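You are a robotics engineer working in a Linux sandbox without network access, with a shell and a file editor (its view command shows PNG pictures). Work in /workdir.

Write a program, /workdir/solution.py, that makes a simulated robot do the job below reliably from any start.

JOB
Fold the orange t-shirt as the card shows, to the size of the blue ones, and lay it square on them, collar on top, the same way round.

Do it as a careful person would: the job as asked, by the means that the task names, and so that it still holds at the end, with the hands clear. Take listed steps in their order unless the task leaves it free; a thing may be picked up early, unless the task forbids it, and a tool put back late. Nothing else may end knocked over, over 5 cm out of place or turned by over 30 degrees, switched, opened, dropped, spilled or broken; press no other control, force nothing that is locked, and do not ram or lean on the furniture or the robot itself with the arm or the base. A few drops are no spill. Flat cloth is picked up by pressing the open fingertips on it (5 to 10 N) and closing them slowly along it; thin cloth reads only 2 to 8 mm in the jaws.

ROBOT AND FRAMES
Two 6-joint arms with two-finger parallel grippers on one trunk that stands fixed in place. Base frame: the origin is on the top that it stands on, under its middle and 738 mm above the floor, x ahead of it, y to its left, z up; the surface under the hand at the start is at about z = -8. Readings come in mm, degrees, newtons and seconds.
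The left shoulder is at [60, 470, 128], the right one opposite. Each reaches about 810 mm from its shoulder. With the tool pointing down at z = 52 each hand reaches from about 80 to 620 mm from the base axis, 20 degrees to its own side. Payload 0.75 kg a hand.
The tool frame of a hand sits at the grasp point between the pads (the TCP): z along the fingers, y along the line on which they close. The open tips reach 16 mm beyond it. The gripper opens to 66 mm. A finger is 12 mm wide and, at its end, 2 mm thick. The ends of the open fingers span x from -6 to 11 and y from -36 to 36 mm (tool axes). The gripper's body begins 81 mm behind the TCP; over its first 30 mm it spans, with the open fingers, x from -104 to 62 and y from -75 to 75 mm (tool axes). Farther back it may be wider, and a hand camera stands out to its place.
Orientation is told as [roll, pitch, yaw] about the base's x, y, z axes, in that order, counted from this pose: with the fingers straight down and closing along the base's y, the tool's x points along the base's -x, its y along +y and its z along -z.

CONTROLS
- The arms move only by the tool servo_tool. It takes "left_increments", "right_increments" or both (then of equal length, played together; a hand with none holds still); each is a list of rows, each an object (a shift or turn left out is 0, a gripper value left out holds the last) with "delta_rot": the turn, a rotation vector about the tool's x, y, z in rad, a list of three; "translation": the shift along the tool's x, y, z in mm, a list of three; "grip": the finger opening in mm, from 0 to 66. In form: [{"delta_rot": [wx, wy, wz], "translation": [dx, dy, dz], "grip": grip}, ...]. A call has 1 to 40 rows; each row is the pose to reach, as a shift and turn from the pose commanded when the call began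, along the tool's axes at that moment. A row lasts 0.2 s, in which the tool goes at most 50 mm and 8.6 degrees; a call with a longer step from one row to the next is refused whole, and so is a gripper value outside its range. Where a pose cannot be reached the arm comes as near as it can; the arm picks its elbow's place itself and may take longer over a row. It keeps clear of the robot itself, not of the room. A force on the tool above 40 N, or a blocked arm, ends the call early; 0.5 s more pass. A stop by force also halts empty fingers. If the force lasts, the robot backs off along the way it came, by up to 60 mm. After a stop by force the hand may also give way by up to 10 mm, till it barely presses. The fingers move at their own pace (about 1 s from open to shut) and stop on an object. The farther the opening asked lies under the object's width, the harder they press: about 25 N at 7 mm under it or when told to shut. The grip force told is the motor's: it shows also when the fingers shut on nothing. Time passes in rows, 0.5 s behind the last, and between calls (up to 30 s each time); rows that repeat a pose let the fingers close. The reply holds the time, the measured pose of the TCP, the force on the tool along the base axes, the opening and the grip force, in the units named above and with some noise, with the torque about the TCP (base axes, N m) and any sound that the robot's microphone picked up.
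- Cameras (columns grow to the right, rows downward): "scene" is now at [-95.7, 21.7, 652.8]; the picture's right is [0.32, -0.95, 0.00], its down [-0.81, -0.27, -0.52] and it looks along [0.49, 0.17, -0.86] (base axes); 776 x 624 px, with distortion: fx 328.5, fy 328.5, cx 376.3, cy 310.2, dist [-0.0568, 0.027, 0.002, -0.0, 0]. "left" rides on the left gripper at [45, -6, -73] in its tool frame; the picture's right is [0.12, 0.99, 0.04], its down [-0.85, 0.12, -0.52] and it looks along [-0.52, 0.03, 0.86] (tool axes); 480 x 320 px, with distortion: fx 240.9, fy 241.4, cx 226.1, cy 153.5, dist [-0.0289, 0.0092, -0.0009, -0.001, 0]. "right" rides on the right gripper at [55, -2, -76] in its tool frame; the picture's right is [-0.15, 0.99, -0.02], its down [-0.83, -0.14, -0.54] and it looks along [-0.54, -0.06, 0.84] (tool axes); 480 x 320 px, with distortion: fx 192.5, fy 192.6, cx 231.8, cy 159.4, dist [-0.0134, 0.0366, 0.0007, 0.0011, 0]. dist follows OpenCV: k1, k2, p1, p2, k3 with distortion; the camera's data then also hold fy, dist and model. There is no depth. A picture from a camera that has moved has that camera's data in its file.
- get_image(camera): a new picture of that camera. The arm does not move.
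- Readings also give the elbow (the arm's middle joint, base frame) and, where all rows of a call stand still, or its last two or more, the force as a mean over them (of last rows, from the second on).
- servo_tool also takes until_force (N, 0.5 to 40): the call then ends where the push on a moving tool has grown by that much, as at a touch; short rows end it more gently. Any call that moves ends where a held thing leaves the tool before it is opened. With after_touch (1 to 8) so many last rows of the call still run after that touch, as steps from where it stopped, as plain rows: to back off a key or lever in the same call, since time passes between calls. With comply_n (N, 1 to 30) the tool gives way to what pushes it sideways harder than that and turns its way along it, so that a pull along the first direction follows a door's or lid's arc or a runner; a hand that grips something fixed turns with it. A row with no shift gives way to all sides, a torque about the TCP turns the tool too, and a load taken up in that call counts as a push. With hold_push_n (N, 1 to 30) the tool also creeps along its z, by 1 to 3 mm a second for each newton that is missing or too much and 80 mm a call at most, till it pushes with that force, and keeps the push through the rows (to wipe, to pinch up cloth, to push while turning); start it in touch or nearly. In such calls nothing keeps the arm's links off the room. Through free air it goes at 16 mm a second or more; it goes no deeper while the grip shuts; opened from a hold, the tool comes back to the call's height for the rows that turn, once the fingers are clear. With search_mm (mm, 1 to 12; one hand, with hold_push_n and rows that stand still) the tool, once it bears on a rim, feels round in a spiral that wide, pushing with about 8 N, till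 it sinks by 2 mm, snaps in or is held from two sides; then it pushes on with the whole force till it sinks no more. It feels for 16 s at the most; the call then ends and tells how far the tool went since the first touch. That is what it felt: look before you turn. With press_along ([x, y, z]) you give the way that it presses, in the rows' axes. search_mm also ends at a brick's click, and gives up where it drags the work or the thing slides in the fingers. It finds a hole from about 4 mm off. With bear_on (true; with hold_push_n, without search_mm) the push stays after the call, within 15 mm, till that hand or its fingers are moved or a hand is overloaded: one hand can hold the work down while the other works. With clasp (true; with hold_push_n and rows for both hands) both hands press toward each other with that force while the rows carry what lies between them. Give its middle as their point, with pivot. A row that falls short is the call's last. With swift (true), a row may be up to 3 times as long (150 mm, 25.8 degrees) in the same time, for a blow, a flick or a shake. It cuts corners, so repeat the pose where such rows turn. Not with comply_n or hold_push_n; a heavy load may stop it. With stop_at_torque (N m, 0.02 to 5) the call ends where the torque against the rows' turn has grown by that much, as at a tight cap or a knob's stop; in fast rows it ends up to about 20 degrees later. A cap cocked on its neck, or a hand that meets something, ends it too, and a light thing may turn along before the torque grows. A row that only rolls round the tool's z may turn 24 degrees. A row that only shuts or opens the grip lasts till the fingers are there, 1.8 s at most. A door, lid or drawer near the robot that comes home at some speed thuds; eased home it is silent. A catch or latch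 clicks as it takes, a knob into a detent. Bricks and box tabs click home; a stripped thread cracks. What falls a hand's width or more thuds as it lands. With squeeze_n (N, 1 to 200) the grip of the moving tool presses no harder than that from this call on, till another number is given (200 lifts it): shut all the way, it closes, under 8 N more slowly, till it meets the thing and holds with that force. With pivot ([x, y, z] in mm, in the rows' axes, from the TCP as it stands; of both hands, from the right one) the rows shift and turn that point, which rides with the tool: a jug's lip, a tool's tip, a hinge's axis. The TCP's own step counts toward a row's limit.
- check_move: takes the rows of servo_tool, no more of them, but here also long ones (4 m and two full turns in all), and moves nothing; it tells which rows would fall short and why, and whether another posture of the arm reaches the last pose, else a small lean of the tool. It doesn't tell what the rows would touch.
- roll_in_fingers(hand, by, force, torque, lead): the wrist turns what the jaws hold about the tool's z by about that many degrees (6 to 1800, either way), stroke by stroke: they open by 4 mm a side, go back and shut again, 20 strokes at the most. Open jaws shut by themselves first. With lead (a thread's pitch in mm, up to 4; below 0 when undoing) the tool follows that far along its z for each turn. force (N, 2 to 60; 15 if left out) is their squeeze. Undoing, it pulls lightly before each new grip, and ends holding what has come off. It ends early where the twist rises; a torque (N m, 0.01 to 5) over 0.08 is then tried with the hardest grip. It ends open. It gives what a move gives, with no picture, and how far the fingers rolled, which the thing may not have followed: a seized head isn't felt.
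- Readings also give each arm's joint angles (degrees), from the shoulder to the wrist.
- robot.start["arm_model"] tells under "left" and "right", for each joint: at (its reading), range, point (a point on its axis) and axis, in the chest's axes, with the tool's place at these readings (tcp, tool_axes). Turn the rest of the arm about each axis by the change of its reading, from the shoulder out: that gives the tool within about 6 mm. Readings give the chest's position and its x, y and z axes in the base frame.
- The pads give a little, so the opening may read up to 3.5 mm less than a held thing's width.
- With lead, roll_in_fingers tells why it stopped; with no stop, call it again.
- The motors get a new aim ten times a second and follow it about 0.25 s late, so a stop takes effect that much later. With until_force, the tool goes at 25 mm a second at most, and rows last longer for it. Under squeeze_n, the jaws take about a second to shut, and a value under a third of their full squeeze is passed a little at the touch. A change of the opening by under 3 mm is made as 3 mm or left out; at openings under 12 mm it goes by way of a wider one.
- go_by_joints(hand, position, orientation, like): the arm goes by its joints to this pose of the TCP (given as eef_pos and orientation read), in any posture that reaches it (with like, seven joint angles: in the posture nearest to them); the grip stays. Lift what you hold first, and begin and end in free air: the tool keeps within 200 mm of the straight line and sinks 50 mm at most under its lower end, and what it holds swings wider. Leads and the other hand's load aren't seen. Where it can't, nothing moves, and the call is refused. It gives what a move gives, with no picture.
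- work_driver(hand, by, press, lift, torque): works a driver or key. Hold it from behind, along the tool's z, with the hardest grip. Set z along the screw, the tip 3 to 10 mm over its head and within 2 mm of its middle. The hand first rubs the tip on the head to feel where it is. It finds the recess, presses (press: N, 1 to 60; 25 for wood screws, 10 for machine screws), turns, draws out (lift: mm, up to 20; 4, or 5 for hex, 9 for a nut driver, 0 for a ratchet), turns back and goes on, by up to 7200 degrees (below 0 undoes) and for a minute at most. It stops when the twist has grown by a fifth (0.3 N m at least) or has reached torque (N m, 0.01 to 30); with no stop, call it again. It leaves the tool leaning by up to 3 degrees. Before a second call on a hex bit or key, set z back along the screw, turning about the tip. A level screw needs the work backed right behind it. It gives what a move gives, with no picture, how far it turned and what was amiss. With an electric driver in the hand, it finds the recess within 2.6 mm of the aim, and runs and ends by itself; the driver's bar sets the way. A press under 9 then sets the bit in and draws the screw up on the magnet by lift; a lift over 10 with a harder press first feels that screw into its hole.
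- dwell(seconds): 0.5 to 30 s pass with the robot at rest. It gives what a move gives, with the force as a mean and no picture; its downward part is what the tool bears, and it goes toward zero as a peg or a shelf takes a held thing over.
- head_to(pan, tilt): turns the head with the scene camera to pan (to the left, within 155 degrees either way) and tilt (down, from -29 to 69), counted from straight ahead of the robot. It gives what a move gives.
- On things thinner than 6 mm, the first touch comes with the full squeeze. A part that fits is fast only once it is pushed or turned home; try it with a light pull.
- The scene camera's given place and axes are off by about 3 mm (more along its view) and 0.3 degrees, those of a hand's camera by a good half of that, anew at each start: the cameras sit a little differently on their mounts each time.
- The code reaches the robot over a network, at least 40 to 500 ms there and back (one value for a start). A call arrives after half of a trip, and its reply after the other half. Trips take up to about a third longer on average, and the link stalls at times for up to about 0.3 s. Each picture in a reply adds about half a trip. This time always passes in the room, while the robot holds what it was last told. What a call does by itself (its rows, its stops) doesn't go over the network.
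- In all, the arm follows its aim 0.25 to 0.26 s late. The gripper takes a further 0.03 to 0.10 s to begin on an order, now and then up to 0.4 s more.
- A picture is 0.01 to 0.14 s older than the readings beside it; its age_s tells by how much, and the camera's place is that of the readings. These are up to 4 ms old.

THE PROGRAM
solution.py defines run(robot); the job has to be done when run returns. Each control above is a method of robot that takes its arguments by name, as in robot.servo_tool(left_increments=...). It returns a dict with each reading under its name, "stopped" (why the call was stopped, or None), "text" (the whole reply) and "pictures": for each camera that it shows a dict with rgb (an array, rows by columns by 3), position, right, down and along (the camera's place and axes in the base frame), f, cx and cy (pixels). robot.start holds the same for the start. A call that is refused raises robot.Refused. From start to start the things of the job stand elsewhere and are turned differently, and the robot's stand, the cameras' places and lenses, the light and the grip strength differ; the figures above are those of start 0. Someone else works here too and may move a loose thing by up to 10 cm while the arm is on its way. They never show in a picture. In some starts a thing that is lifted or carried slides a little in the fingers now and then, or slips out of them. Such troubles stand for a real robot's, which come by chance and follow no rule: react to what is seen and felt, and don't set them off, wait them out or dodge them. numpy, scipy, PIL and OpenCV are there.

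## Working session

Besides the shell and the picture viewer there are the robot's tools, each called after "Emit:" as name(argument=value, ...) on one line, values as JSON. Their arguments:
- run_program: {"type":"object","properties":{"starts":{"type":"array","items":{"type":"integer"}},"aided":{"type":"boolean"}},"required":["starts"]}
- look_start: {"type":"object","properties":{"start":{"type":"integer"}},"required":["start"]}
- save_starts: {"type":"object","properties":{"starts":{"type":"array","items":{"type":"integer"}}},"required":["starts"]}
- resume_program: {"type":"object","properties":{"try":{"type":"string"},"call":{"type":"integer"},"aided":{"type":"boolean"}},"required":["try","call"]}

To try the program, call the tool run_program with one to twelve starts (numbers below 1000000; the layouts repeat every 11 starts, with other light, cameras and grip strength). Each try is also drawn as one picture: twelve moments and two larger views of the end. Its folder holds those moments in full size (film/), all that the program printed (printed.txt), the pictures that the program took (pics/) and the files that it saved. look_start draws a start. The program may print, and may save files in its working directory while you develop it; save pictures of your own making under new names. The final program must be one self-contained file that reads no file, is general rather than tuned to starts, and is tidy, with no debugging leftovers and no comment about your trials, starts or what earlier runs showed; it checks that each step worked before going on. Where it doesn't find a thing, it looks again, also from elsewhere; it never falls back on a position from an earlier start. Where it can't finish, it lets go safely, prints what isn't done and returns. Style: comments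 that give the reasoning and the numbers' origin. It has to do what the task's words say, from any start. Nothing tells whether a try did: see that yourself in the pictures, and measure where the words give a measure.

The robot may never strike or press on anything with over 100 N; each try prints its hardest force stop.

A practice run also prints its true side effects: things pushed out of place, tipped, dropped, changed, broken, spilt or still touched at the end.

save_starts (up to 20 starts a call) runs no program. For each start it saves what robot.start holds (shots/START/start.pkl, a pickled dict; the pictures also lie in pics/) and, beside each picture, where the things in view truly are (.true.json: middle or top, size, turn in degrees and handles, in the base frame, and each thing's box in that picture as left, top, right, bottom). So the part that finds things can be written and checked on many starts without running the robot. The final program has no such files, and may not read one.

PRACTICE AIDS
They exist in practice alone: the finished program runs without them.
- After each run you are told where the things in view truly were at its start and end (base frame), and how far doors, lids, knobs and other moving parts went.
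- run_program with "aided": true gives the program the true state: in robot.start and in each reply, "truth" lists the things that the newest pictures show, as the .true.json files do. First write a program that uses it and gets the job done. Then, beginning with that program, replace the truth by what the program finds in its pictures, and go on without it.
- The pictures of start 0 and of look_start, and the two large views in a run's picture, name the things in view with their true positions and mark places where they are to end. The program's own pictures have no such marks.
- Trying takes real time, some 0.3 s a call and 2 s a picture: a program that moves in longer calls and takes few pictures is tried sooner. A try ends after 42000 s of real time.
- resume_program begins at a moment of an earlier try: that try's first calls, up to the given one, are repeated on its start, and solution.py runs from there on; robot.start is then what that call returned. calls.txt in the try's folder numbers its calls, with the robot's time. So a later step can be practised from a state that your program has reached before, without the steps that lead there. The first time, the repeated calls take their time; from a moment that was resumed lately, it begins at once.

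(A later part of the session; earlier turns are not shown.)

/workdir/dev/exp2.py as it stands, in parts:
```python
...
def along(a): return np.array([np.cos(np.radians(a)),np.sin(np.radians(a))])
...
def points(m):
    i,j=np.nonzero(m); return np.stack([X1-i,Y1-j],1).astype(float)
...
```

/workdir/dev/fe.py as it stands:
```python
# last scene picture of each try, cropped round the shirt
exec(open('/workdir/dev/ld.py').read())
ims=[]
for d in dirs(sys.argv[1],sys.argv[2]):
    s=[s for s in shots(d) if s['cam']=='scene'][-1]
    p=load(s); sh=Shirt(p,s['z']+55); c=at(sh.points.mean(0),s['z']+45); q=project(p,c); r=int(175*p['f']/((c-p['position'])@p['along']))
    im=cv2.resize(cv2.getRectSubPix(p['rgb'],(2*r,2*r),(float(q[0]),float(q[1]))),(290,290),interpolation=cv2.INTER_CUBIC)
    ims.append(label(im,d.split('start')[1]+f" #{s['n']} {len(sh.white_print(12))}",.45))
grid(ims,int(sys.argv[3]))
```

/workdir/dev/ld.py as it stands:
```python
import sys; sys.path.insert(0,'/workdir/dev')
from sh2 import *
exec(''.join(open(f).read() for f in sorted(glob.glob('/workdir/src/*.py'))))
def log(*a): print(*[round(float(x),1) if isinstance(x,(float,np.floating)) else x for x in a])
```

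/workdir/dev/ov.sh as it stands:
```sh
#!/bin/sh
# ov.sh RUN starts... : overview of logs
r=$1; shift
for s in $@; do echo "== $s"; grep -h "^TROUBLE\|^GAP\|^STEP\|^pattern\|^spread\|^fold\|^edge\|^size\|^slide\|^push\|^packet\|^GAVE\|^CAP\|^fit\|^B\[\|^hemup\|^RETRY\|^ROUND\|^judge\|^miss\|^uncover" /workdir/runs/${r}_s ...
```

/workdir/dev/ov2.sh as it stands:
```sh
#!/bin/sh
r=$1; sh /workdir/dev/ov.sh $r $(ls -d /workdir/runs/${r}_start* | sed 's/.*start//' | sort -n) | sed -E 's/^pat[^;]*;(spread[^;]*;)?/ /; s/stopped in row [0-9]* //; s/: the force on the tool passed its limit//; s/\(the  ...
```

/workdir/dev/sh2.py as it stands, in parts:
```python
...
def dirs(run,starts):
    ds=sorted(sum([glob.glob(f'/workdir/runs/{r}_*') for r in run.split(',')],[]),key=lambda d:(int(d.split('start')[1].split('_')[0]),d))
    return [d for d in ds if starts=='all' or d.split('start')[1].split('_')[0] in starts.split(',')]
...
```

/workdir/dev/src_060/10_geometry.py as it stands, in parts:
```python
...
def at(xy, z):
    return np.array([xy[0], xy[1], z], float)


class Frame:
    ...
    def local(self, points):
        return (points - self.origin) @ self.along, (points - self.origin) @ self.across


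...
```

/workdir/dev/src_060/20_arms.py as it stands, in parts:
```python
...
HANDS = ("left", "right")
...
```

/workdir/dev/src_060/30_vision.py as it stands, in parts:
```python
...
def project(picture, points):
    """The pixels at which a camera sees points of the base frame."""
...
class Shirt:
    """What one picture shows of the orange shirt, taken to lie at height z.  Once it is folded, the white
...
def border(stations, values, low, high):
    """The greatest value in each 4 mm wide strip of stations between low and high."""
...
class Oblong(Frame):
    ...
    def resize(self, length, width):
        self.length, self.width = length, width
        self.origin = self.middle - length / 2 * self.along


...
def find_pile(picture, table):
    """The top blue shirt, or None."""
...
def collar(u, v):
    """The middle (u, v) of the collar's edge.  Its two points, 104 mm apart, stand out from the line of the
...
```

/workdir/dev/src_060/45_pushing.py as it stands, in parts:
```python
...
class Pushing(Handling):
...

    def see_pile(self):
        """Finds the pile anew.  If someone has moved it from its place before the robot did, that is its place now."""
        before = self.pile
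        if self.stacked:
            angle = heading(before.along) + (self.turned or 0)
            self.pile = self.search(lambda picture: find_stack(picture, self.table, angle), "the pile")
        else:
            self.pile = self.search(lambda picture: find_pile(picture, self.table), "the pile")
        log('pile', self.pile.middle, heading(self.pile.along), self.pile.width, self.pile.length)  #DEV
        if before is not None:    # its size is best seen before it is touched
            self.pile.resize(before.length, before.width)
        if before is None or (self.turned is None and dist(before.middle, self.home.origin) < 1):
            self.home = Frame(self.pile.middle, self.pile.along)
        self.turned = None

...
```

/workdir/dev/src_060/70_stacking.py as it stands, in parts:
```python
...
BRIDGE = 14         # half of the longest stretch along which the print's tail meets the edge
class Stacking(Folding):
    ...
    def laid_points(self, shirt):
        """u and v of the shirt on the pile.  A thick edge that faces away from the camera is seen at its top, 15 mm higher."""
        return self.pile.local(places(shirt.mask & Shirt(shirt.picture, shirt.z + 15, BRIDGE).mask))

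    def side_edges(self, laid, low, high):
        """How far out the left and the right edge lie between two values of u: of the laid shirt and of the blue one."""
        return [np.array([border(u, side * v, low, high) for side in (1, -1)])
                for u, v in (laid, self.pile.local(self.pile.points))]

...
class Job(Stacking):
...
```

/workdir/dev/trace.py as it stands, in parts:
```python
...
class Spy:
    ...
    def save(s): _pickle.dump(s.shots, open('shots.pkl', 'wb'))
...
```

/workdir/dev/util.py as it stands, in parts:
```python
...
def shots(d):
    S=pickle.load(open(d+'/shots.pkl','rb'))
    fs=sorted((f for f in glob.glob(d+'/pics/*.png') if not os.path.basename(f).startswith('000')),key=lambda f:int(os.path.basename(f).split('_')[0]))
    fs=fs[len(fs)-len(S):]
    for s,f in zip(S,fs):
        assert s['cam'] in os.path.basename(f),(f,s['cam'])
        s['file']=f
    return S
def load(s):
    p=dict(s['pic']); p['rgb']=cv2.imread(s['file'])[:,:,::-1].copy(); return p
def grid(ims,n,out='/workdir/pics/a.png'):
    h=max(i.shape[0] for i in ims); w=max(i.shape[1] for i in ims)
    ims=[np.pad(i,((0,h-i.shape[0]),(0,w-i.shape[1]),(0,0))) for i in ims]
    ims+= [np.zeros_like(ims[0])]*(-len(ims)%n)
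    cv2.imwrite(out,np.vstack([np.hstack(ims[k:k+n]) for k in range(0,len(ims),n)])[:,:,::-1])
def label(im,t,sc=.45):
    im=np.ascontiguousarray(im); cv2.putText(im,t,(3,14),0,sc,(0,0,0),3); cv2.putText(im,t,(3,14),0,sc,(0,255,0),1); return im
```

Emit:
run_program(starts=[85,92,93,94,95,96,97,98,99,100,101,102], aided=false)

```text
start 85: the simulator could not run this start; take another

start 92: the program ran to its end; ended at 349 s after 190 calls; force stops 0; side effects: none; picture: runs/061_start92/film.png
truly, at the start (base frame, mm): orange t-shirt middle [270.0, 207.0, 26.0], its own corners (two of the hem, then the upper outer ends) [[267.0, 156.0, -1.0], [251.0, 219.0, -2.0], [224.0, 282.0, -2.0], [327.0, 157.0, -2.0]], the middle of its top edge [267.0, 264.0, 19.0], 20% lying open; clothes peg box middle [752.0, -453.0, 47.0], turned -96.0 degrees; folded blue t-shirt middle [133.0, -166.0, 27.0]; flower pot middle [638.0, 708.0, 43.0], turned -43.0 degrees
truly, at the end (base frame, mm): orange t-shirt middle [112.0, -161.0, 45.0], its own corners (two of the hem, then the upper outer ends) [[192.0, -133.0, 42.0], [214.0, -237.0, 47.0], [150.0, -109.0, 51.0], [172.0, -202.0, 40.0]], the middle of its top edge [219.0, -139.0, 35.0], 27% lying open; folded blue t-shirt middle [127.0, -158.0, 22.0]; folded blue t-shirt middle [131.0, -163.0, 5.0]

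start 93: the program ran to its end; ended at 447 s after 230 calls; force stops 0; side effects: none; picture: runs/061_start93/film.png
truly, at the start (base frame, mm): orange t-shirt middle [314.0, -116.0, 19.0], its own corners (two of the hem, then the upper outer ends) [[317.0, -65.0, -8.0], [334.0, -128.0, -9.0], [362.0, -190.0, -8.0], [257.0, -67.0, -8.0]], the middle of its top edge [318.0, -173.0, 12.0], 21% lying open; folded blue t-shirt middle [357.0, 276.0, 20.0]; folded blue t-shirt middle [356.0, 284.0, 0.0]
truly, at the end (base frame, mm): orange t-shirt middle [387.0, 266.0, 39.0], its own corners (two of the hem, then the upper outer ends) [[286.0, 311.0, 41.0], [333.0, 342.0, 40.0], [321.0, 250.0, 43.0], [386.0, 332.0, 38.0]], the middle of its top edge [302.0, 335.0, 42.0], 26% lying open; folded blue t-shirt middle [382.0, 269.0, 16.0]; folded blue t-shirt middle [383.0, 276.0, -1.0]

start 94: the simulator could not run this start; take another

start 95: the program ran to its end; ended at 307 s after 189 calls; force stops 0; side effects: none; picture: runs/061_start95/film.png
truly, at the start (base frame, mm): orange t-shirt middle [252.0, 54.0, 23.0], its own corners (two of the hem, then the upper outer ends) [[249.0, 2.0, -5.0], [232.0, 66.0, -5.0], [205.0, 128.0, -5.0], [309.0, 4.0, -5.0]], the middle of its top edge [248.0, 111.0, 16.0], 20% lying open; folding card middle [693.0, -21.0, 127.0], turned -84.0 degrees; folded blue t-shirt middle [310.0, -434.0, 24.0]; folded blue t-shirt middle [318.0, -436.0, 4.0]
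truly, at the end (base frame, mm): orange t-shirt middle [314.0, -464.0, 43.0], its own corners (two of the hem, then the upper outer ends) [[385.0, -353.0, 42.0], [455.0, -509.0, 21.0], [327.0, -497.0, 49.0], [352.0, -501.0, 41.0]], the middle of its top edge [407.0, -408.0, 33.0], 28% lying open; folded blue t-shirt middle [325.0, -450.0, 19.0]; folded blue t-shirt middle [336.0, -454.0, 2.0]; flower pot middle [636.0, 605.0, 40.0], turned -32.0 degrees

start 96: the simulator could not run this start; take another

start 97: the simulator could not run this start; take another

start 98: the program ran to its end; ended at 285 s after 167 calls; force stops 0; side effects: none; picture: runs/061_start98/film.png
truly, at the start (base frame, mm): orange t-shirt middle [298.0, -19.0, 26.0], its own corners (two of the hem, then the upper outer ends) [[311.0, 31.0, -1.0], [315.0, -34.0, -2.0], [330.0, -101.0, -2.0], [252.0, 41.0, -2.0]], the middle of its top edge [291.0, -75.0, 19.0], 20% lying open; folded blue t-shirt middle [422.0, 362.0, 27.0]; folded blue t-shirt middle [413.0, 362.0, 7.0]
truly, at the end (base frame, mm): orange t-shirt middle [441.0, 374.0, 46.0], its own corners (two of the hem, then the upper outer ends) [[364.0, 281.0, 41.0], [338.0, 367.0, 49.0], [414.0, 395.0, 49.0], [388.0, 415.0, 50.0]], the middle of its top edge [350.0, 319.0, 41.0], 25% lying open; folded blue t-shirt middle [442.0, 367.0, 23.0]; folded blue t-shirt middle [435.0, 371.0, 6.0]

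start 99: the program ran to its end; ended at 425 s after 234 calls; force stops 0; side effects: none; picture: runs/061_start99/film.png
truly, at the start (base frame, mm): orange t-shirt middle [190.0, 219.0, 20.0], its own corners (two of the hem, then the upper outer ends) [[198.0, 168.0, -7.0], [168.0, 226.0, -7.0], [128.0, 282.0, -7.0], [256.0, 182.0, -7.0]], the middle of its top edge [175.0, 274.0, 13.0], 20% lying open; folded blue t-shirt middle [224.0, -185.0, 21.0]; folded blue t-shirt middle [230.0, -190.0, 1.0]; clothes peg box middle [790.0, -413.0, 42.0], turned -90.0 degrees
truly, at the end (base frame, mm): orange t-shirt middle [232.0, -190.0, 43.0], its own corners (two of the hem, then the upper outer ends) [[347.0, -144.0, 34.0], [309.0, -244.0, 31.0], [281.0, -151.0, 42.0], [249.0, -253.0, 35.0]], the middle of its top edge [342.0, -166.0, 41.0], 25% lying open; folded blue t-shirt middle [250.0, -181.0, 17.0]; folded blue t-shirt middle [255.0, -184.0, 0.0]

start 100: the simulator could not run this start; take another

start 101: the simulator could not run this start; take another

start 102: the simulator could not run this start; take another
```

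```bash
cd /workdir && sh dev/ov2.sh 060 1300 | sed 's/B\[?\];//g'; python3 dev/fe.py 060 all 4
```

```text
ls: cannot access '/workdir/runs/060_start*': No such file or directory
Traceback (most recent call last):
  File "/workdir/dev/fe.py", line 9, in <module>
    grid(ims,int(sys.argv[3]))
    ~~~~^^^^^^^^^^^^^^^^^^^^^^
  File "/workdir/dev/util.py", line 19, in grid
    h=max(i.shape[0] for i in ims); w=max(i.shape[1] for i in ims)
ValueError: max() iterable argument is empty
```

View /workdir/pics/a.png

```text
The path /workdir/pics/a.png does not exist. Please provide a valid path.
```

```bash
cd /workdir && ls -d runs/06*; df -h /workdir | tail -1; du -sh runs; sh dev/ov2.sh 061 1300 | sed 's/B\[?\];//g'; echo; for d in runs/06*; do grep -E '^[0-9]+ t=' $d/log.txt | tail -1 | cut -c1-60; done; sed -i 's/Shirt(p,s\[.z.\]+55)/Shirt(p,s["z"]+55,BRIDGE)/; s/white_print(12)/white_print()/' dev/fe.py; python3 dev/fe.py 061 all 5
```

```text
runs/061_start100
runs/061_start101
runs/061_start102
runs/061_start85
runs/061_start92
runs/061_start93
runs/061_start94
runs/061_start95
runs/061_start96
runs/061_start97
runs/061_start98
runs/061_start99
/dev/vda        252G  7.9G   74G  10% /
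6.2G	runs

== 85 ROUND 0 14 0 heap diagonal shoulders hem size 5 w 157 l 429 b9;size 2 w 165 l 212 b5 size 179 w 169 l 217 b3;miss [18 -20 1 0 ];miss [-2 -4 1 0 ];judge [-2 -3 95 95 14 ] 5906 [-3 3 -6 -18 -3 -14];RETRY it is not of the blue ones' size;ROUND 1 319 0;uncover 3567 0 53 heap diagonal !lay_anew r-empty;failed shoulders hem hem size 10 w 177 l 431 b4;RETRY it is folded to 177 by 431 mm, with 4 mm sticking out;ROUND 2 610 1 
== 92 ROUND 0 11 0 heap diagonal diagonal sideways hem size -1 w 160 l 422 b8;size -2 w 174 l 208 b4 size 170 w 170 l 215 b5;miss [-2 -82 1 0 ];judge [-2 -5 91 94 10 ] 5051 [-2 -2 -5 -13 -5 -5]; 
== 93 ROUND 0 15 0 heap diagonal diagonal diagonal diagonal hem size 0 w 159 l 428 b8;size 3 w 168 l 219 b2 size 2 w 169 l 214 b3;miss [-15 12 3 4];miss [-1 -1 0 4];judge [-0 -5 86 86 -2 ] 6202 [-9 -9 -3 -18 -14 -17 ]; 
== 94 ROUND 0 13 0 heap diagonal hem size 11 w 162 l 428 b3;size 12 w 165 l 215 b5 size 4 w 167 l 209 b5;miss [-7 2 10 -9];miss [-2 -1 4 -10];judge [-3 1 98 97 -2 ] 6373 [3 6 -3 -19 -14 -18];RETRY it is not of the blue ones' size;ROUND 1 261 0;uncover 3592 0 53 diagonal sideways hem sideways hem size 4 w 161 l 425 b3;size 2 w 163 l 211 b7;size 2 w 164 l 208 b9;miss [-5 6 11 -6];miss [-0 -1 2 -7]; 
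== 95 ROUND 0 13 0 heap diagonal shoulders hem hem size 2 w 164 l 430 b2;size 5 w 165 l 206 b6 size 174 w 166 l 217 b3;miss [-5 -76 -1 0 ];judge [-7 1 91 97 -2 ] 5538 [-4 -0 -5 -19 -15 -10]; 
== 96 ROUND 0 11 0 heap diagonal shoulders !lay_anew (right hand): the held thing left the tool; the commanded pose is now the measured one;failed shoulders hem size 6 w 168 l 438 b6;size 6 w 173 l 202 b5 size 169 w 173 l 221 b9;miss [15 -15 -2 0 ];miss [2 -2 -2 0 ];judge [2 5 101 95 2 ] 4910 [6 6 3 -11 -16 -4];RETRY its edges are off the pile's;ROUND 1 313 0;uncover 3686 0 53 diagonal diagonal hem diagonal shoulders hem 
== 97 ROUND 0 11 0 heap diagonal sideways hem size 0 w 170 l 418 b3;size 0 w 167 l 228 b5 size 4 w 168 l 225 b4;!take_packet a hand has caught only some of the fold's layers;size 3 w 168 l 215 b4;!take_packet a hand has caught only some of the fold's layers;RETRY a hand has caught only some of the fold's layers;ROUND 1 263 0 heap diagonal diagonal diagonal hem sideways hem sideways hem !fold_right_side l-empty; 
== 98 ROUND 0 12 0 heap diagonal sideways hem size 0 w 158 l 425 b3;size -1 w 163 l 201 b3 size 1 w 163 l 203 b5;miss [4 -3 0 15];judge [2 -12 84 83 6 ] 5705 [-2 -5 -5 -9 -11 -12]; 
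== 99 ROUND 0 12 0 !lay_anew l-empty;failed heap diagonal hem hem hem shoulders hem size 5 w 155 l 439 b7;!fold_hem_up l-empty;size 9 w 171 l 218 b4 size 170 w 174 l 220 b7;!take_packet a hand has caught only some of the fold's layers;size 167 w 174 l 220 b3;miss [2 -74 -6 0 ];judge [0 1 82 95 10 ] 5693 [-1 -10 -4 -6 -0 -11]; 
== 100 ROUND 0 14 0 heap diagonal shoulders hem size 6 w 154 l 426 b5;size 7 w 160 l 217 b2 size 171 w 162 l 210 b6;miss [4 -91 -14 0 ];miss [0 -84 -0 0 ];judge [1 -9 85 85 -6 ] 4939 [-3 -7 3 -9 -11 -4];RETRY a part of it sticks out;ROUND 1 304 0;uncover 3409 0 53 diagonal shoulders hem size -0 w 159 l 430 b2;size -5 w 160 l 212 b5;size 165 w 167 l 216 b7;miss [1 -77 -12 0 ];miss [-0 -74 0 0 ];judge [-0 -3 87 87 -2 ] 4476 [-4 -10 -0 -19 -15 0];RETRY its front is not smooth;ROUND 2 590 1;uncover 3498 0 53; 
== 101 ROUND 0 15 0 heap diagonal sideways hem size 6 w 154 l 430 b9;size 7 w 160 l 217 b5 size 6 w 162 l 212 b5;miss [-15 6 -3 -22 ];miss [-3 -5 0 -23];judge [-4 -7 87 81 -2 ] 5516 [1 -2 -4 -10 -11 -10];RETRY its edges are off the pile's;ROUND 1 274 0;uncover 3413 0 53 diagonal !lay_anew l-empty;failed sideways diagonal diagonal GAP 8 187;diagonal 
== 102 ROUND 0 16 0 heap diagonal sideways hem size 7 w 157 l 426 b4;size 11 w 158 l 207 b7 size 2 w 161 l 206 b1;miss [-1 15 -3 4];miss [9 7 2 5];judge [10 5 92 90 14 ] 5160 [4 0 -6 3 -4 -6];RETRY its edges are off the pile's;ROUND 1 321 0;uncover 3429 0 53 diagonal sideways hem size -3 w 160 l 425 b4;size -1 w 161 l 211 b3;size -1 w 163 l 210 b5;miss [-12 13 2 11];miss [0 0 1 8];judge [0 -1 83 83 -2 ] 5400 [-9 -10 -5 -9 -14 -9 ]; 

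289 t=596.8 r=5822 servo uncover_pile.put_aside.grab | l [29
297 t=574.6 r=5811 servo pass_on.pinch.press | l [ 277.8 -20
296 t=640.3 r=5813 servo slide_pile.push_pile.sweep | r [339
289 t=None r=5840 get_i lay_diagonally.pass_on.search
190 t=None r=3725 get_i put_pile_back.search
230 t=None r=4744 get_i put_pile_back.search
292 t=None r=5785 get_i lay_on_pile.laying_miss.search
189 t=None r=3251 get_i put_pile_back.search
330 t=601.5 r=5844 servo fold_side.pinch.press | l [ 132.6 -
331 t=609.5 r=5854 servo fold_right_side.fold_side.pinch | l
167 t=None r=2853 get_i put_pile_back.search
234 t=None r=4037 get_i put_pile_back.search
```

View /workdir/pics/a.png

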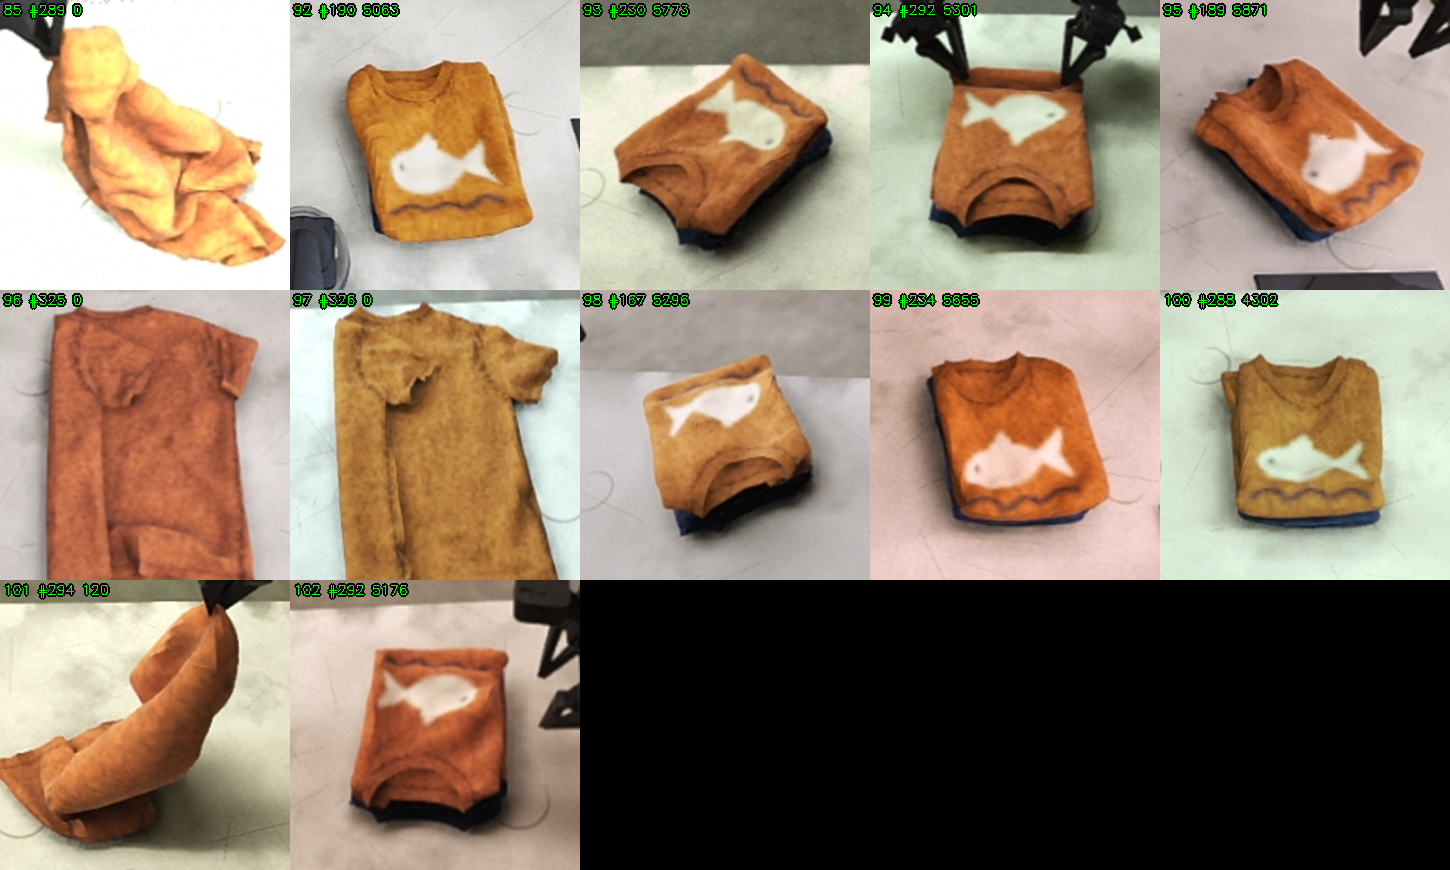

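```bash
cd /workdir && cat > dev/t9.py <<'E'
exec(open('/workdir/dev/ld.py').read())
ims=[]
for d in dirs(sys.argv[1],sys.argv[2]):
    S=[s for s in shots(d) if s['cam']=='scene']
    k=min(i for i,s in enumerate(S) if s['tag'].endswith('judge.search'))
    pick=lambda t:[s for s in S[:k+1] if s['tag'].endswith(t)][-1]
    for t,dz in (('fold_hem_up.search',8),('take_packet.search',20),('lay_on_pile.check_pile_unmoved',170),('judge.search',45)):
        s=pick(t); p=load(s); sh=Shirt(p,s['z']+dz); c=at(sh.points.mean(0),s['z']+dz); q=project(p,c); r=int((220 if dz==8 else 150)*p['f']/((c-p['position'])@p['along']))
        ims.append(label(cv2.resize(cv2.getRectSubPix(p['rgb'],(2*r,2*r),(float(q[0]),float(q[1]))),(250,250),interpolation=cv2.INTER_CUBIC),d.split('start')[1]+f" #{s['n']}"))
grid(ims,4)
E
python3 dev/t9.py 061 94,95,96,100
```

```text
(no output)
```

View /workdir/pics/a.png

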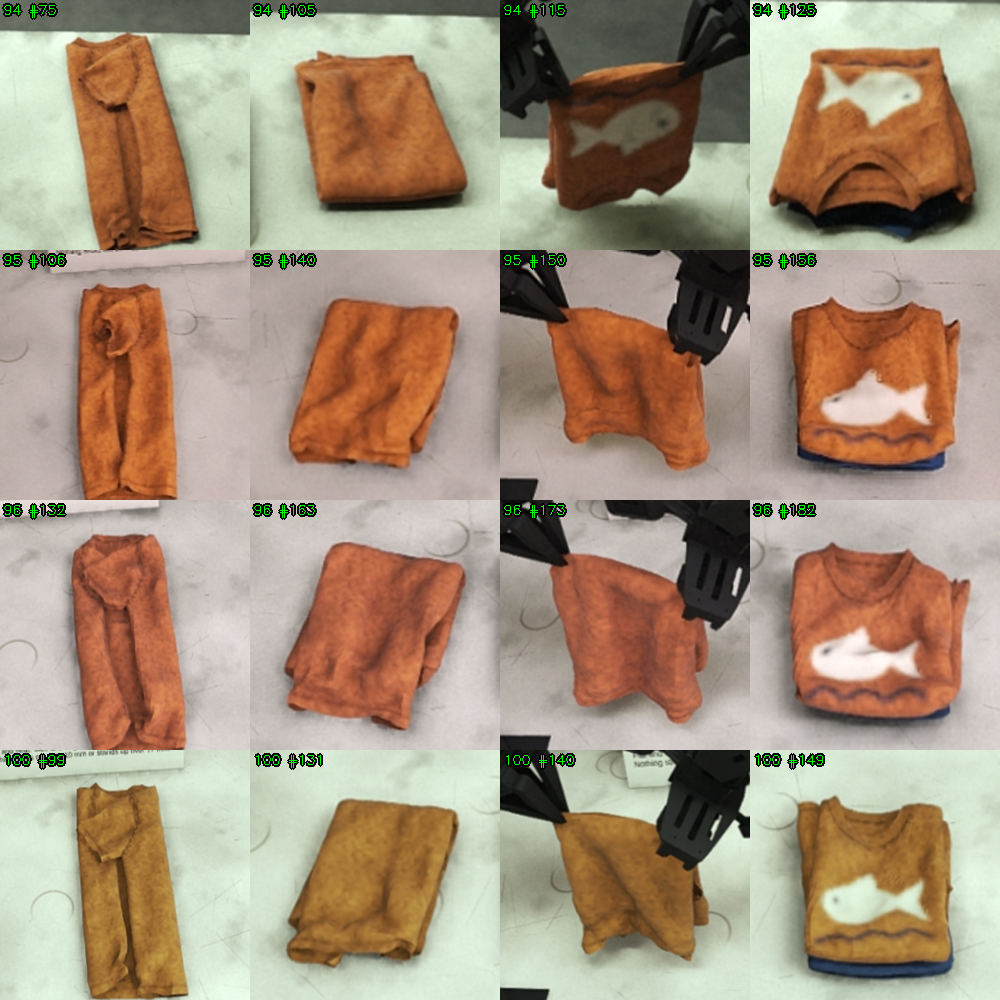

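```bash
cd /workdir && cat > dev/t10.py <<'E'
exec(open('/workdir/dev/ld.py').read())
np.set_printoptions(precision=0,suppress=True,linewidth=200)
R=[]
for d in dirs('056,058,059,061','all'):
    A=shots(d); bias=5 if d.split('/')[-1][:3]>'058' else 0
    for k,b in enumerate(A[:-1]):
        if not b['tag'].endswith('lay_on_pile.check_pile_unmoved'): continue
        s=A[k+1]
        if s['cam']!='scene' or 'lay_on_pile' not in s['tag']: continue
        N={x['cam']:x['note'][0] for x in A[:k] if 'note' in x and 'take_packet' in x['tag']}
        Hm={x['cam']:x['note'][0] for x in A[:k] if 'note' in x and 'hem_up' in x['tag']}
        if len(N)<2 or any(v is None for v in [*N.values(),*Hm.values()]): continue
        F={h:np.median([x['note'][0] for x in A[:k] if 'note' in x and x['cam']==h and x['note'][0] is not None and 'take_packet' not in x['tag'] and 'hem_up' not in x['tag']],0) for h in HANDS}
        P=[x for x in A[:k] if 'see_pile' in x['tag']]; J=Job.__new__(Job); J.pile=pile=find_pile(load(P[-1]),b['z']); f=find_pile(load(P[0]),b['z']); pile.resize(f.length,f.width)
        sh=Shirt(load(s),s['z']+43,BRIDGE); top=collar(*pile.local(sh.points))[0]; u,v=J.laid_points(sh)
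        l,r=np.median(np.subtract(*J.side_edges((u,v),100,top-35)),1); E=border(v,-u,-48,48)+9; g=np.sign(pile.along[0])
        # all in base x,y, without the bias
        R.append([int(d.split('start')[1]),g,g*(top-pile.length)-bias,-g*np.quantile(E,.7)-bias,g*(l-r)/2,120*np.polyfit(4*np.arange(24),E,1)[0],N['left'][0],N['right'][0],Hm['left'][0],Hm['right'][0],*F['left'],*F['right']])
R=np.array(R); np.save('/workdir/dev/miss.npy',R)
print('start g topx foldx y skew | take l r | hem l r | flat lx ly rx ry')
for g in (1,-1):
    Q=R[R[:,1]==g]; print(Q)
    X=np.column_stack([(Q[:,6]+Q[:,7])/2,(Q[:,8]+Q[:,9])/2,(Q[:,10]+Q[:,12])/2,(Q[:,11]+Q[:,13])/2,Q[:,6]-Q[:,7],Q[:,8]-Q[:,9],Q[:,10]-Q[:,12]])
    print(100*np.corrcoef(Q[:,2:6].T,X.T)[:4,4:],Q[:,2:6].mean(0),Q[:,2:6].std(0),X.mean(0),X.std(0))
E
python3 dev/t10.py
```

```text
start g topx foldx y skew | take l r | hem l r | flat lx ly rx ry
[[  73.    1.   -5.   73.    1.  -16.   -4.   -2.    7.    2.    1.    5.   -2.    0.]
 [  74.    1.    2.    6.    7. -167.   -5.   -6.   -2.   -2.   -4.    2.   -6.   10.]
 [  77.    1.  -18.    3.   -2.  -41.    4.   -3.    4.   -0.   -2.    5.    1.   -0.]
 [  78.    1.   -9.   84.    2.   -4.    0.   -2.    2.    2.   -2.    1.   -4.   -1.]
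 [  81.    1.  -14.   76.    6.  -13.    7.   -2.    1.    1.   -4.    2.    0.    4.]
 [  84.    1.   -8.   75.    6.   -9.   -2.    3.    7.    2.    3.    9.    3.    2.]
 [  84.    1.  -16.   83.   -3.   -4.    0.   -2.   -3.    4.    3.   10.    2.    3.]
 [  85.    1.   13.   15.    1. -167.   -3.  -10.   -1.   -2.   -4.   -4.   -5.    0.]
 [  88.    1.  -12.   78.    0.    5.   -3.   -8.   -0.   -1.   -9.    6.   -4.    4.]
 [  88.    1.  -12.    7.   -3.  -46.   -3.   -6.   -1.   -3.   -9.    6.   -4.    4.]
 [  89.    1.  -18.   64.    1.  -17.    9.    7.   11.    7.    2.    4.    0.    0.]
 [  89.    1.  -15.   66.  -10.  -28.    8.    6.    9.    7.    2.    3.    0.   -0.]
 [  89.    1.   -9.   76.    7.   -5.    7.    5.   12.    7.    3.    2.    1.    0.]
 [  89.    1.  -17.   67.    8.  -15.   12.    6.   10.    6.    2.    2.    1.    0.]
 [  92.    1.   -7.   78.    2.  -35.    3.   -1.    2.    1.   -1.   -9.   -4.    1.]
 [  95.    1.  -11.   71.   -1.    5.   -6.  -11.    1.   -5.   -4.    5.   -4.   -1.]
 [  96.    1.   11.   11.   -2. -123.  -10.   -5.   -1.   -1.   -7.    2.   -6.   10.]
 [  99.    1.   -3.   69.   -6.  -14.    1.    5.    7.   -2.   -6.   -2.   -6.    0.]
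 [ 100.    1.   -0.   86.  -14.  -10.    2.   -4.    3.   -2.   -7.   -1.   -7.   -4.]
 [ 100.    1.   -4.   73.  -12.   -9.   -5.   -0.    4.    1.   -7.   -2.   -7.   -4.]]
[[-60. -47. -56. -16. -33.   2.  12.]
 [ 38.  41.  27. -34.  -6.  11.  30.]
 [ 14.  14.  44.  36.  19.  -9.   8.]
 [ 43.  43.  30. -15.  -0.  27.  -5.]] [ -8.  58.  -1. -36.] [ 9. 29.  6. 51.] [-0.  2. -2.  2.  2.  2.  0.] [5. 4. 4. 3. 4. 3. 2.]
[[ 69.  -1.   5.   7.   5.   9.   6.   3.   3.   5.  -3.   6.   2.  -5.]
 [ 72.  -1.   0.  -3.  -6.  -7.   7.   7.   8.   3.   4.   8.  -1.   4.]
 [ 75.  -1.  -4.  -5.   1.   3.   9.   6.  14.   5.   2.  12.   0.  -1.]
 [ 76.  -1.  -5. -10.   3.   6.   7.  12.   4.   1.  -2.  -2.   2.   7.]
 [ 76.  -1.  -5.  -9.  10.   1.   5.  12.   7.   5.  -2.  -1.   2.   8.]
 [ 79.  -1. -15. -17.   8. -13.   4.  13.  -1.   6.   0.   0.   0.  -2.]
 [ 79.  -1.  -8.  -6.   3. -16.   4.  13.  -0.   8.   0.   0.  -1.   1.]
 [ 80.  -1.   4.   9.   9.  -6.   1.  -2.   1.   2.  -5.  -1.   0.  -5.]
 [ 82.  -1.  10.  18.  -3.   2.  -4.  -2.  -6.  -9.  -8.   0.  -7.   7.]
 [ 83.  -1.   2.   4.   2. -10.   4.   8.   4.   2.  -0.   0.  -1.   4.]
 [ 86.  -1. -15.  -8.  -1.  -6.   9.   3.   7.   0.   0.   9.  -2.   1.]
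 [ 86.  -1. -16. -11.   2.  13.   9.   2.   5.   1.   0.   9.  -3.  -2.]
 [ 86.  -1.  -9. -13.   3.   3.   7.   2.  10.   0.   0.  10.  -3.  -3.]
 [ 86.  -1.  -1. -12.  -4.   8.   9.   1.   9.  -0.   0.  10.  -2.  -2.]
 [ 87.  -1.   0.  -7.   0.   2.   8.  10.   4.   2.   0.  -6.   0.  -2.]
 [ 90.  -1.  13.   9.   8. -17.  -9.  -0. -14.  -4. -11. -10. -10.  -4.]
 [ 90.  -1.   5.  12.  -2. -27.  -9.   0.  -8.  -4. -11. -10. -12.  -3.]
 [ 90.  -1.  11.   9.   6. -22.  -6.  -0. -12.  -5. -11. -10. -12.  -3.]
 [ 90.  -1.  -6.  13.  -7. -33.  -4.   1. -11.  -4. -11. -10. -11.  -3.]
 [ 91.  -1.  -2.  10.  -3.  21.   3.  -0.   3.  -6.  -6.   4.   3.  -4.]
 [ 91.  -1. -15.   4.  -2.   2.   1.  -1.   3.   5.  -4.   4.  -1.  -5.]
 [ 91.  -1. -18.   6.   0.   5.   2.  -4.   3.   5.  -4.   5.  -1.  -5.]
 [ 91.  -1.   6.   8.  -1.   8.   2.  -2.   4.   5.  -4.   4.  -1.  -4.]
 [ 93.  -1.  10.   7.  -3.   5.  -0.  -2.  -5.  -7.  -8.   2.  -6.   3.]
 [ 94.  -1.   3.  -3. -11. -10.   4.   3.   3.  -0.  -3.   0.  -2.   4.]
 [ 94.  -1.   1.   1. -11.  -6.   3.   2.  -2.  -1.  -1.   0.  -2.   6.]
 [ 98.  -1. -10.  -8.  -0.  16.   8.  10.   3.  -0.  -4.  -6.  -1.  -1.]
 [101.  -1.  10.   2.   3. -22.  -0.   6.  -5.   2.  -8.  -4.  -4.  -1.]
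 [102.  -1.  -4.  11.   4.   5.   1.   0.  -2.  -0.  -9.   6.   3.  -1.]
 [102.  -1.   7.   9.  -3.  11.   1.   1.  -2.   4.  -8.   5.   3.   0.]]
[[-48. -54. -49. -25. -28. -25. -18.]
 [-85. -65. -65. -38.  -8. -39. -42.]
 [ 14.  11.   4. -22. -30. -24. -17.]
 [ 29.  46.  58.  52.  66.  60. -37.]] [-1.  1.  0. -3.] [ 9.  9.  5. 13.] [ 3.  1. -3.  0. -1.  0. -2.] [4. 5. 4. 4. 5. 5. 4.]
```

```bash
cd /workdir && cat > dev/t11.py <<'E'
exec(open('/workdir/dev/ld.py').read())
np.set_printoptions(precision=0,suppress=True,linewidth=200)
out=[]
for d in dirs('055,056,058,059,061','all'):
    S=[s for s in shots(d) if s['cam']=='scene']
    for k,s in enumerate(S):
        if not s['tag'].endswith('judge.search'): continue
        P=[x for x in S[:k] if 'see_pile' in x['tag']]; J=Job.__new__(Job); J.pile=pile=find_pile(load(P[-1]),s['z']); f=find_pile(load(P[0]),s['z']); pile.resize(f.length,f.width)
        sh=Shirt(load(s),s['z']+43,BRIDGE); U,V=pile.local(sh.points); top=collar(U,V)[0]; u,v=J.laid_points(sh)
        sides,blue=J.side_edges((u,v),25,top-35); l,r=np.median(sides,1); e=sides-blue-2.5
        t=''
        if s['T']:
            q=np.array(s['T']['own_corners']+s['T']['corners']); tv=pile.local(q[:,:2])[1]; t=f'T{tv.max():.0f},{-tv.min():.0f}'
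        out.append(f"{d.split('start')[1]} med{l:.0f},{r:.0f} max{v.max():.0f},{-v.min():.0f} low{V.max():.0f},{-V.min():.0f} e{e.min():.0f},{e.max():.0f} {t}")
for i in range(0,len(out),3): print(' | '.join(out[i:i+3]))
E
python3 dev/t11.py
```

```text
38 med95,86 max100,94 low100,98 e-12,10 T101,84 | 46 med75,98 max81,105 low82,109 e-15,14 T78,100 | 47 med88,95 max91,104 low91,108 e-10,16 T84,102
48 med89,87 max93,92 low94,95 e-19,5 T77,89 | 49 med97,86 max104,93 low105,98 e-11,14 T108,87 | 50 med97,77 max104,85 low105,89 e-13,12 T103,70
51 med96,83 max101,91 low102,94 e-16,8 T98,85 | 53 med86,81 max90,83 low91,87 e-13,1 T79,80 | 55 med82,85 max89,91 low91,94 e-12,6 T93,76
57 med96,93 max106,104 low106,108 e1,16 T88,97 | 57 med89,86 max91,91 low92,95 e-1,6 T91,84 | 58 med83,88 max87,95 low87,100 e-6,3 T81,94
59 med91,90 max101,96 low103,99 e-9,11 T93,93 | 59 med88,91 max96,98 low97,102 e-5,12 T90,85 | 60 med85,78 max85,89 low85,93 e-26,2 T86,89
60 med94,87 max104,99 low105,103 e-8,13 T98,100 | 61 med91,94 max94,97 low94,102 e-9,9 T94,102 | 63 med88,93 max91,98 low93,101 e-7,7 T82,103
64 med90,90 max97,96 low98,100 e-7,11 T89,87 | 65 med95,85 max101,88 low101,93 e-6,12 T101,82 | 65 med86,83 max91,87 low92,91 e-7,4 T94,92
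66 med86,95 max92,99 low94,102 e-9,12 T92,88 | 68 med89,87 max93,89 low94,94 e-4,10 T88,83 | 68 med94,79 max103,95 low104,99 e-24,21 T104,94
69 med88,86 max91,89 low92,93 e-9,3 T89,89 | 72 med93,94 max105,96 low105,100 e-2,9 T102,98 | 73 med90,93 max95,95 low97,98 e-5,8 T85,91
74 med87,93 max97,97 low98,101 e-2,7 T103,91 | 75 med90,94 max101,98 low102,103 e-3,9 T100,99 | 76 med98,102 max109,105 low110,110 e1,17 T106,95
76 med90,85 max91,96 low92,100 e-5,8 T89,87 | 77 med87,82 max96,87 low98,90 e-10,5 T93,84 | 78 med86,91 max92,92 low93,96 e-9,7 T86,88
79 med108,108 max130,125 low131,130 e-2,40 T92,140 | 79 med94,95 max102,111 low103,115 e-2,20 T93,116 | 80 med87,82 max89,84 low90,88 e-12,4 T92,76
81 med77,92 max87,98 low88,102 e-10,10  | 82 med83,81 max87,87 low87,91 e-10,-2  | 83 med91,92 max95,99 low95,104 e-2,4 
84 med91,84 max95,86 low97,89 e-16,4  | 84 med88,87 max93,91 low95,94 e-3,3  | 85 med96,95 max103,99 low104,104 e-4,12 
86 med98,97 max111,112 low112,117 e1,21  | 86 med88,94 max95,103 low96,107 e-2,12  | 86 med94,100 max100,106 low101,111 e0,18 
86 med87,83 max96,93 low98,97 e-5,6  | 87 med87,85 max92,90 low92,95 e-9,0  | 88 med75,81 max86,84 low88,87 e-15,-0 
88 med83,85 max90,93 low91,97 e-12,3  | 89 med88,94 max106,96 low108,100 e-7,16  | 89 med77,95 max85,103 low87,106 e-19,12 
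89 med76,86 max81,91 low82,94 e-17,5  | 89 med78,88 max88,95 low90,99 e-16,11  | 90 med89,81 max90,94 low90,99 e-11,5 
90 med93,91 max95,94 low95,98 e0,15  | 90 med89,84 max91,98 low91,102 e-5,8  | 90 med96,92 max102,97 low103,102 e-9,15 
91 med98,101 max103,102 low104,107 e-2,17  | 91 med92,89 max95,90 low96,94 e-8,7  | 91 med90,94 max101,96 low103,100 e-24,14 
91 med92,88 max98,90 low99,95 e-3,9  | 92 med92,94 max102,97 low104,101 e-1,13  | 93 med87,87 max97,91 low98,95 e-5,4 
94 med98,97 max115,106 low117,110 e-9,19  | 95 med92,98 max102,105 low104,109 e-3,11  | 96 med101,95 max103,112 low104,116 e-12,21 
98 med85,83 max87,90 low87,95 e-8,1  | 99 med83,95 max86,98 low86,102 e-7,13  | 100 med85,85 max93,94 low94,98 e-11,4 
100 med88,87 max102,93 low103,97 e-5,10  | 101 med88,81 max91,95 low91,101 e-16,4  | 102 med92,90 max103,94 low103,99 e-20,15 
102 med84,83 max85,85 low86,88 e-6,4 
```

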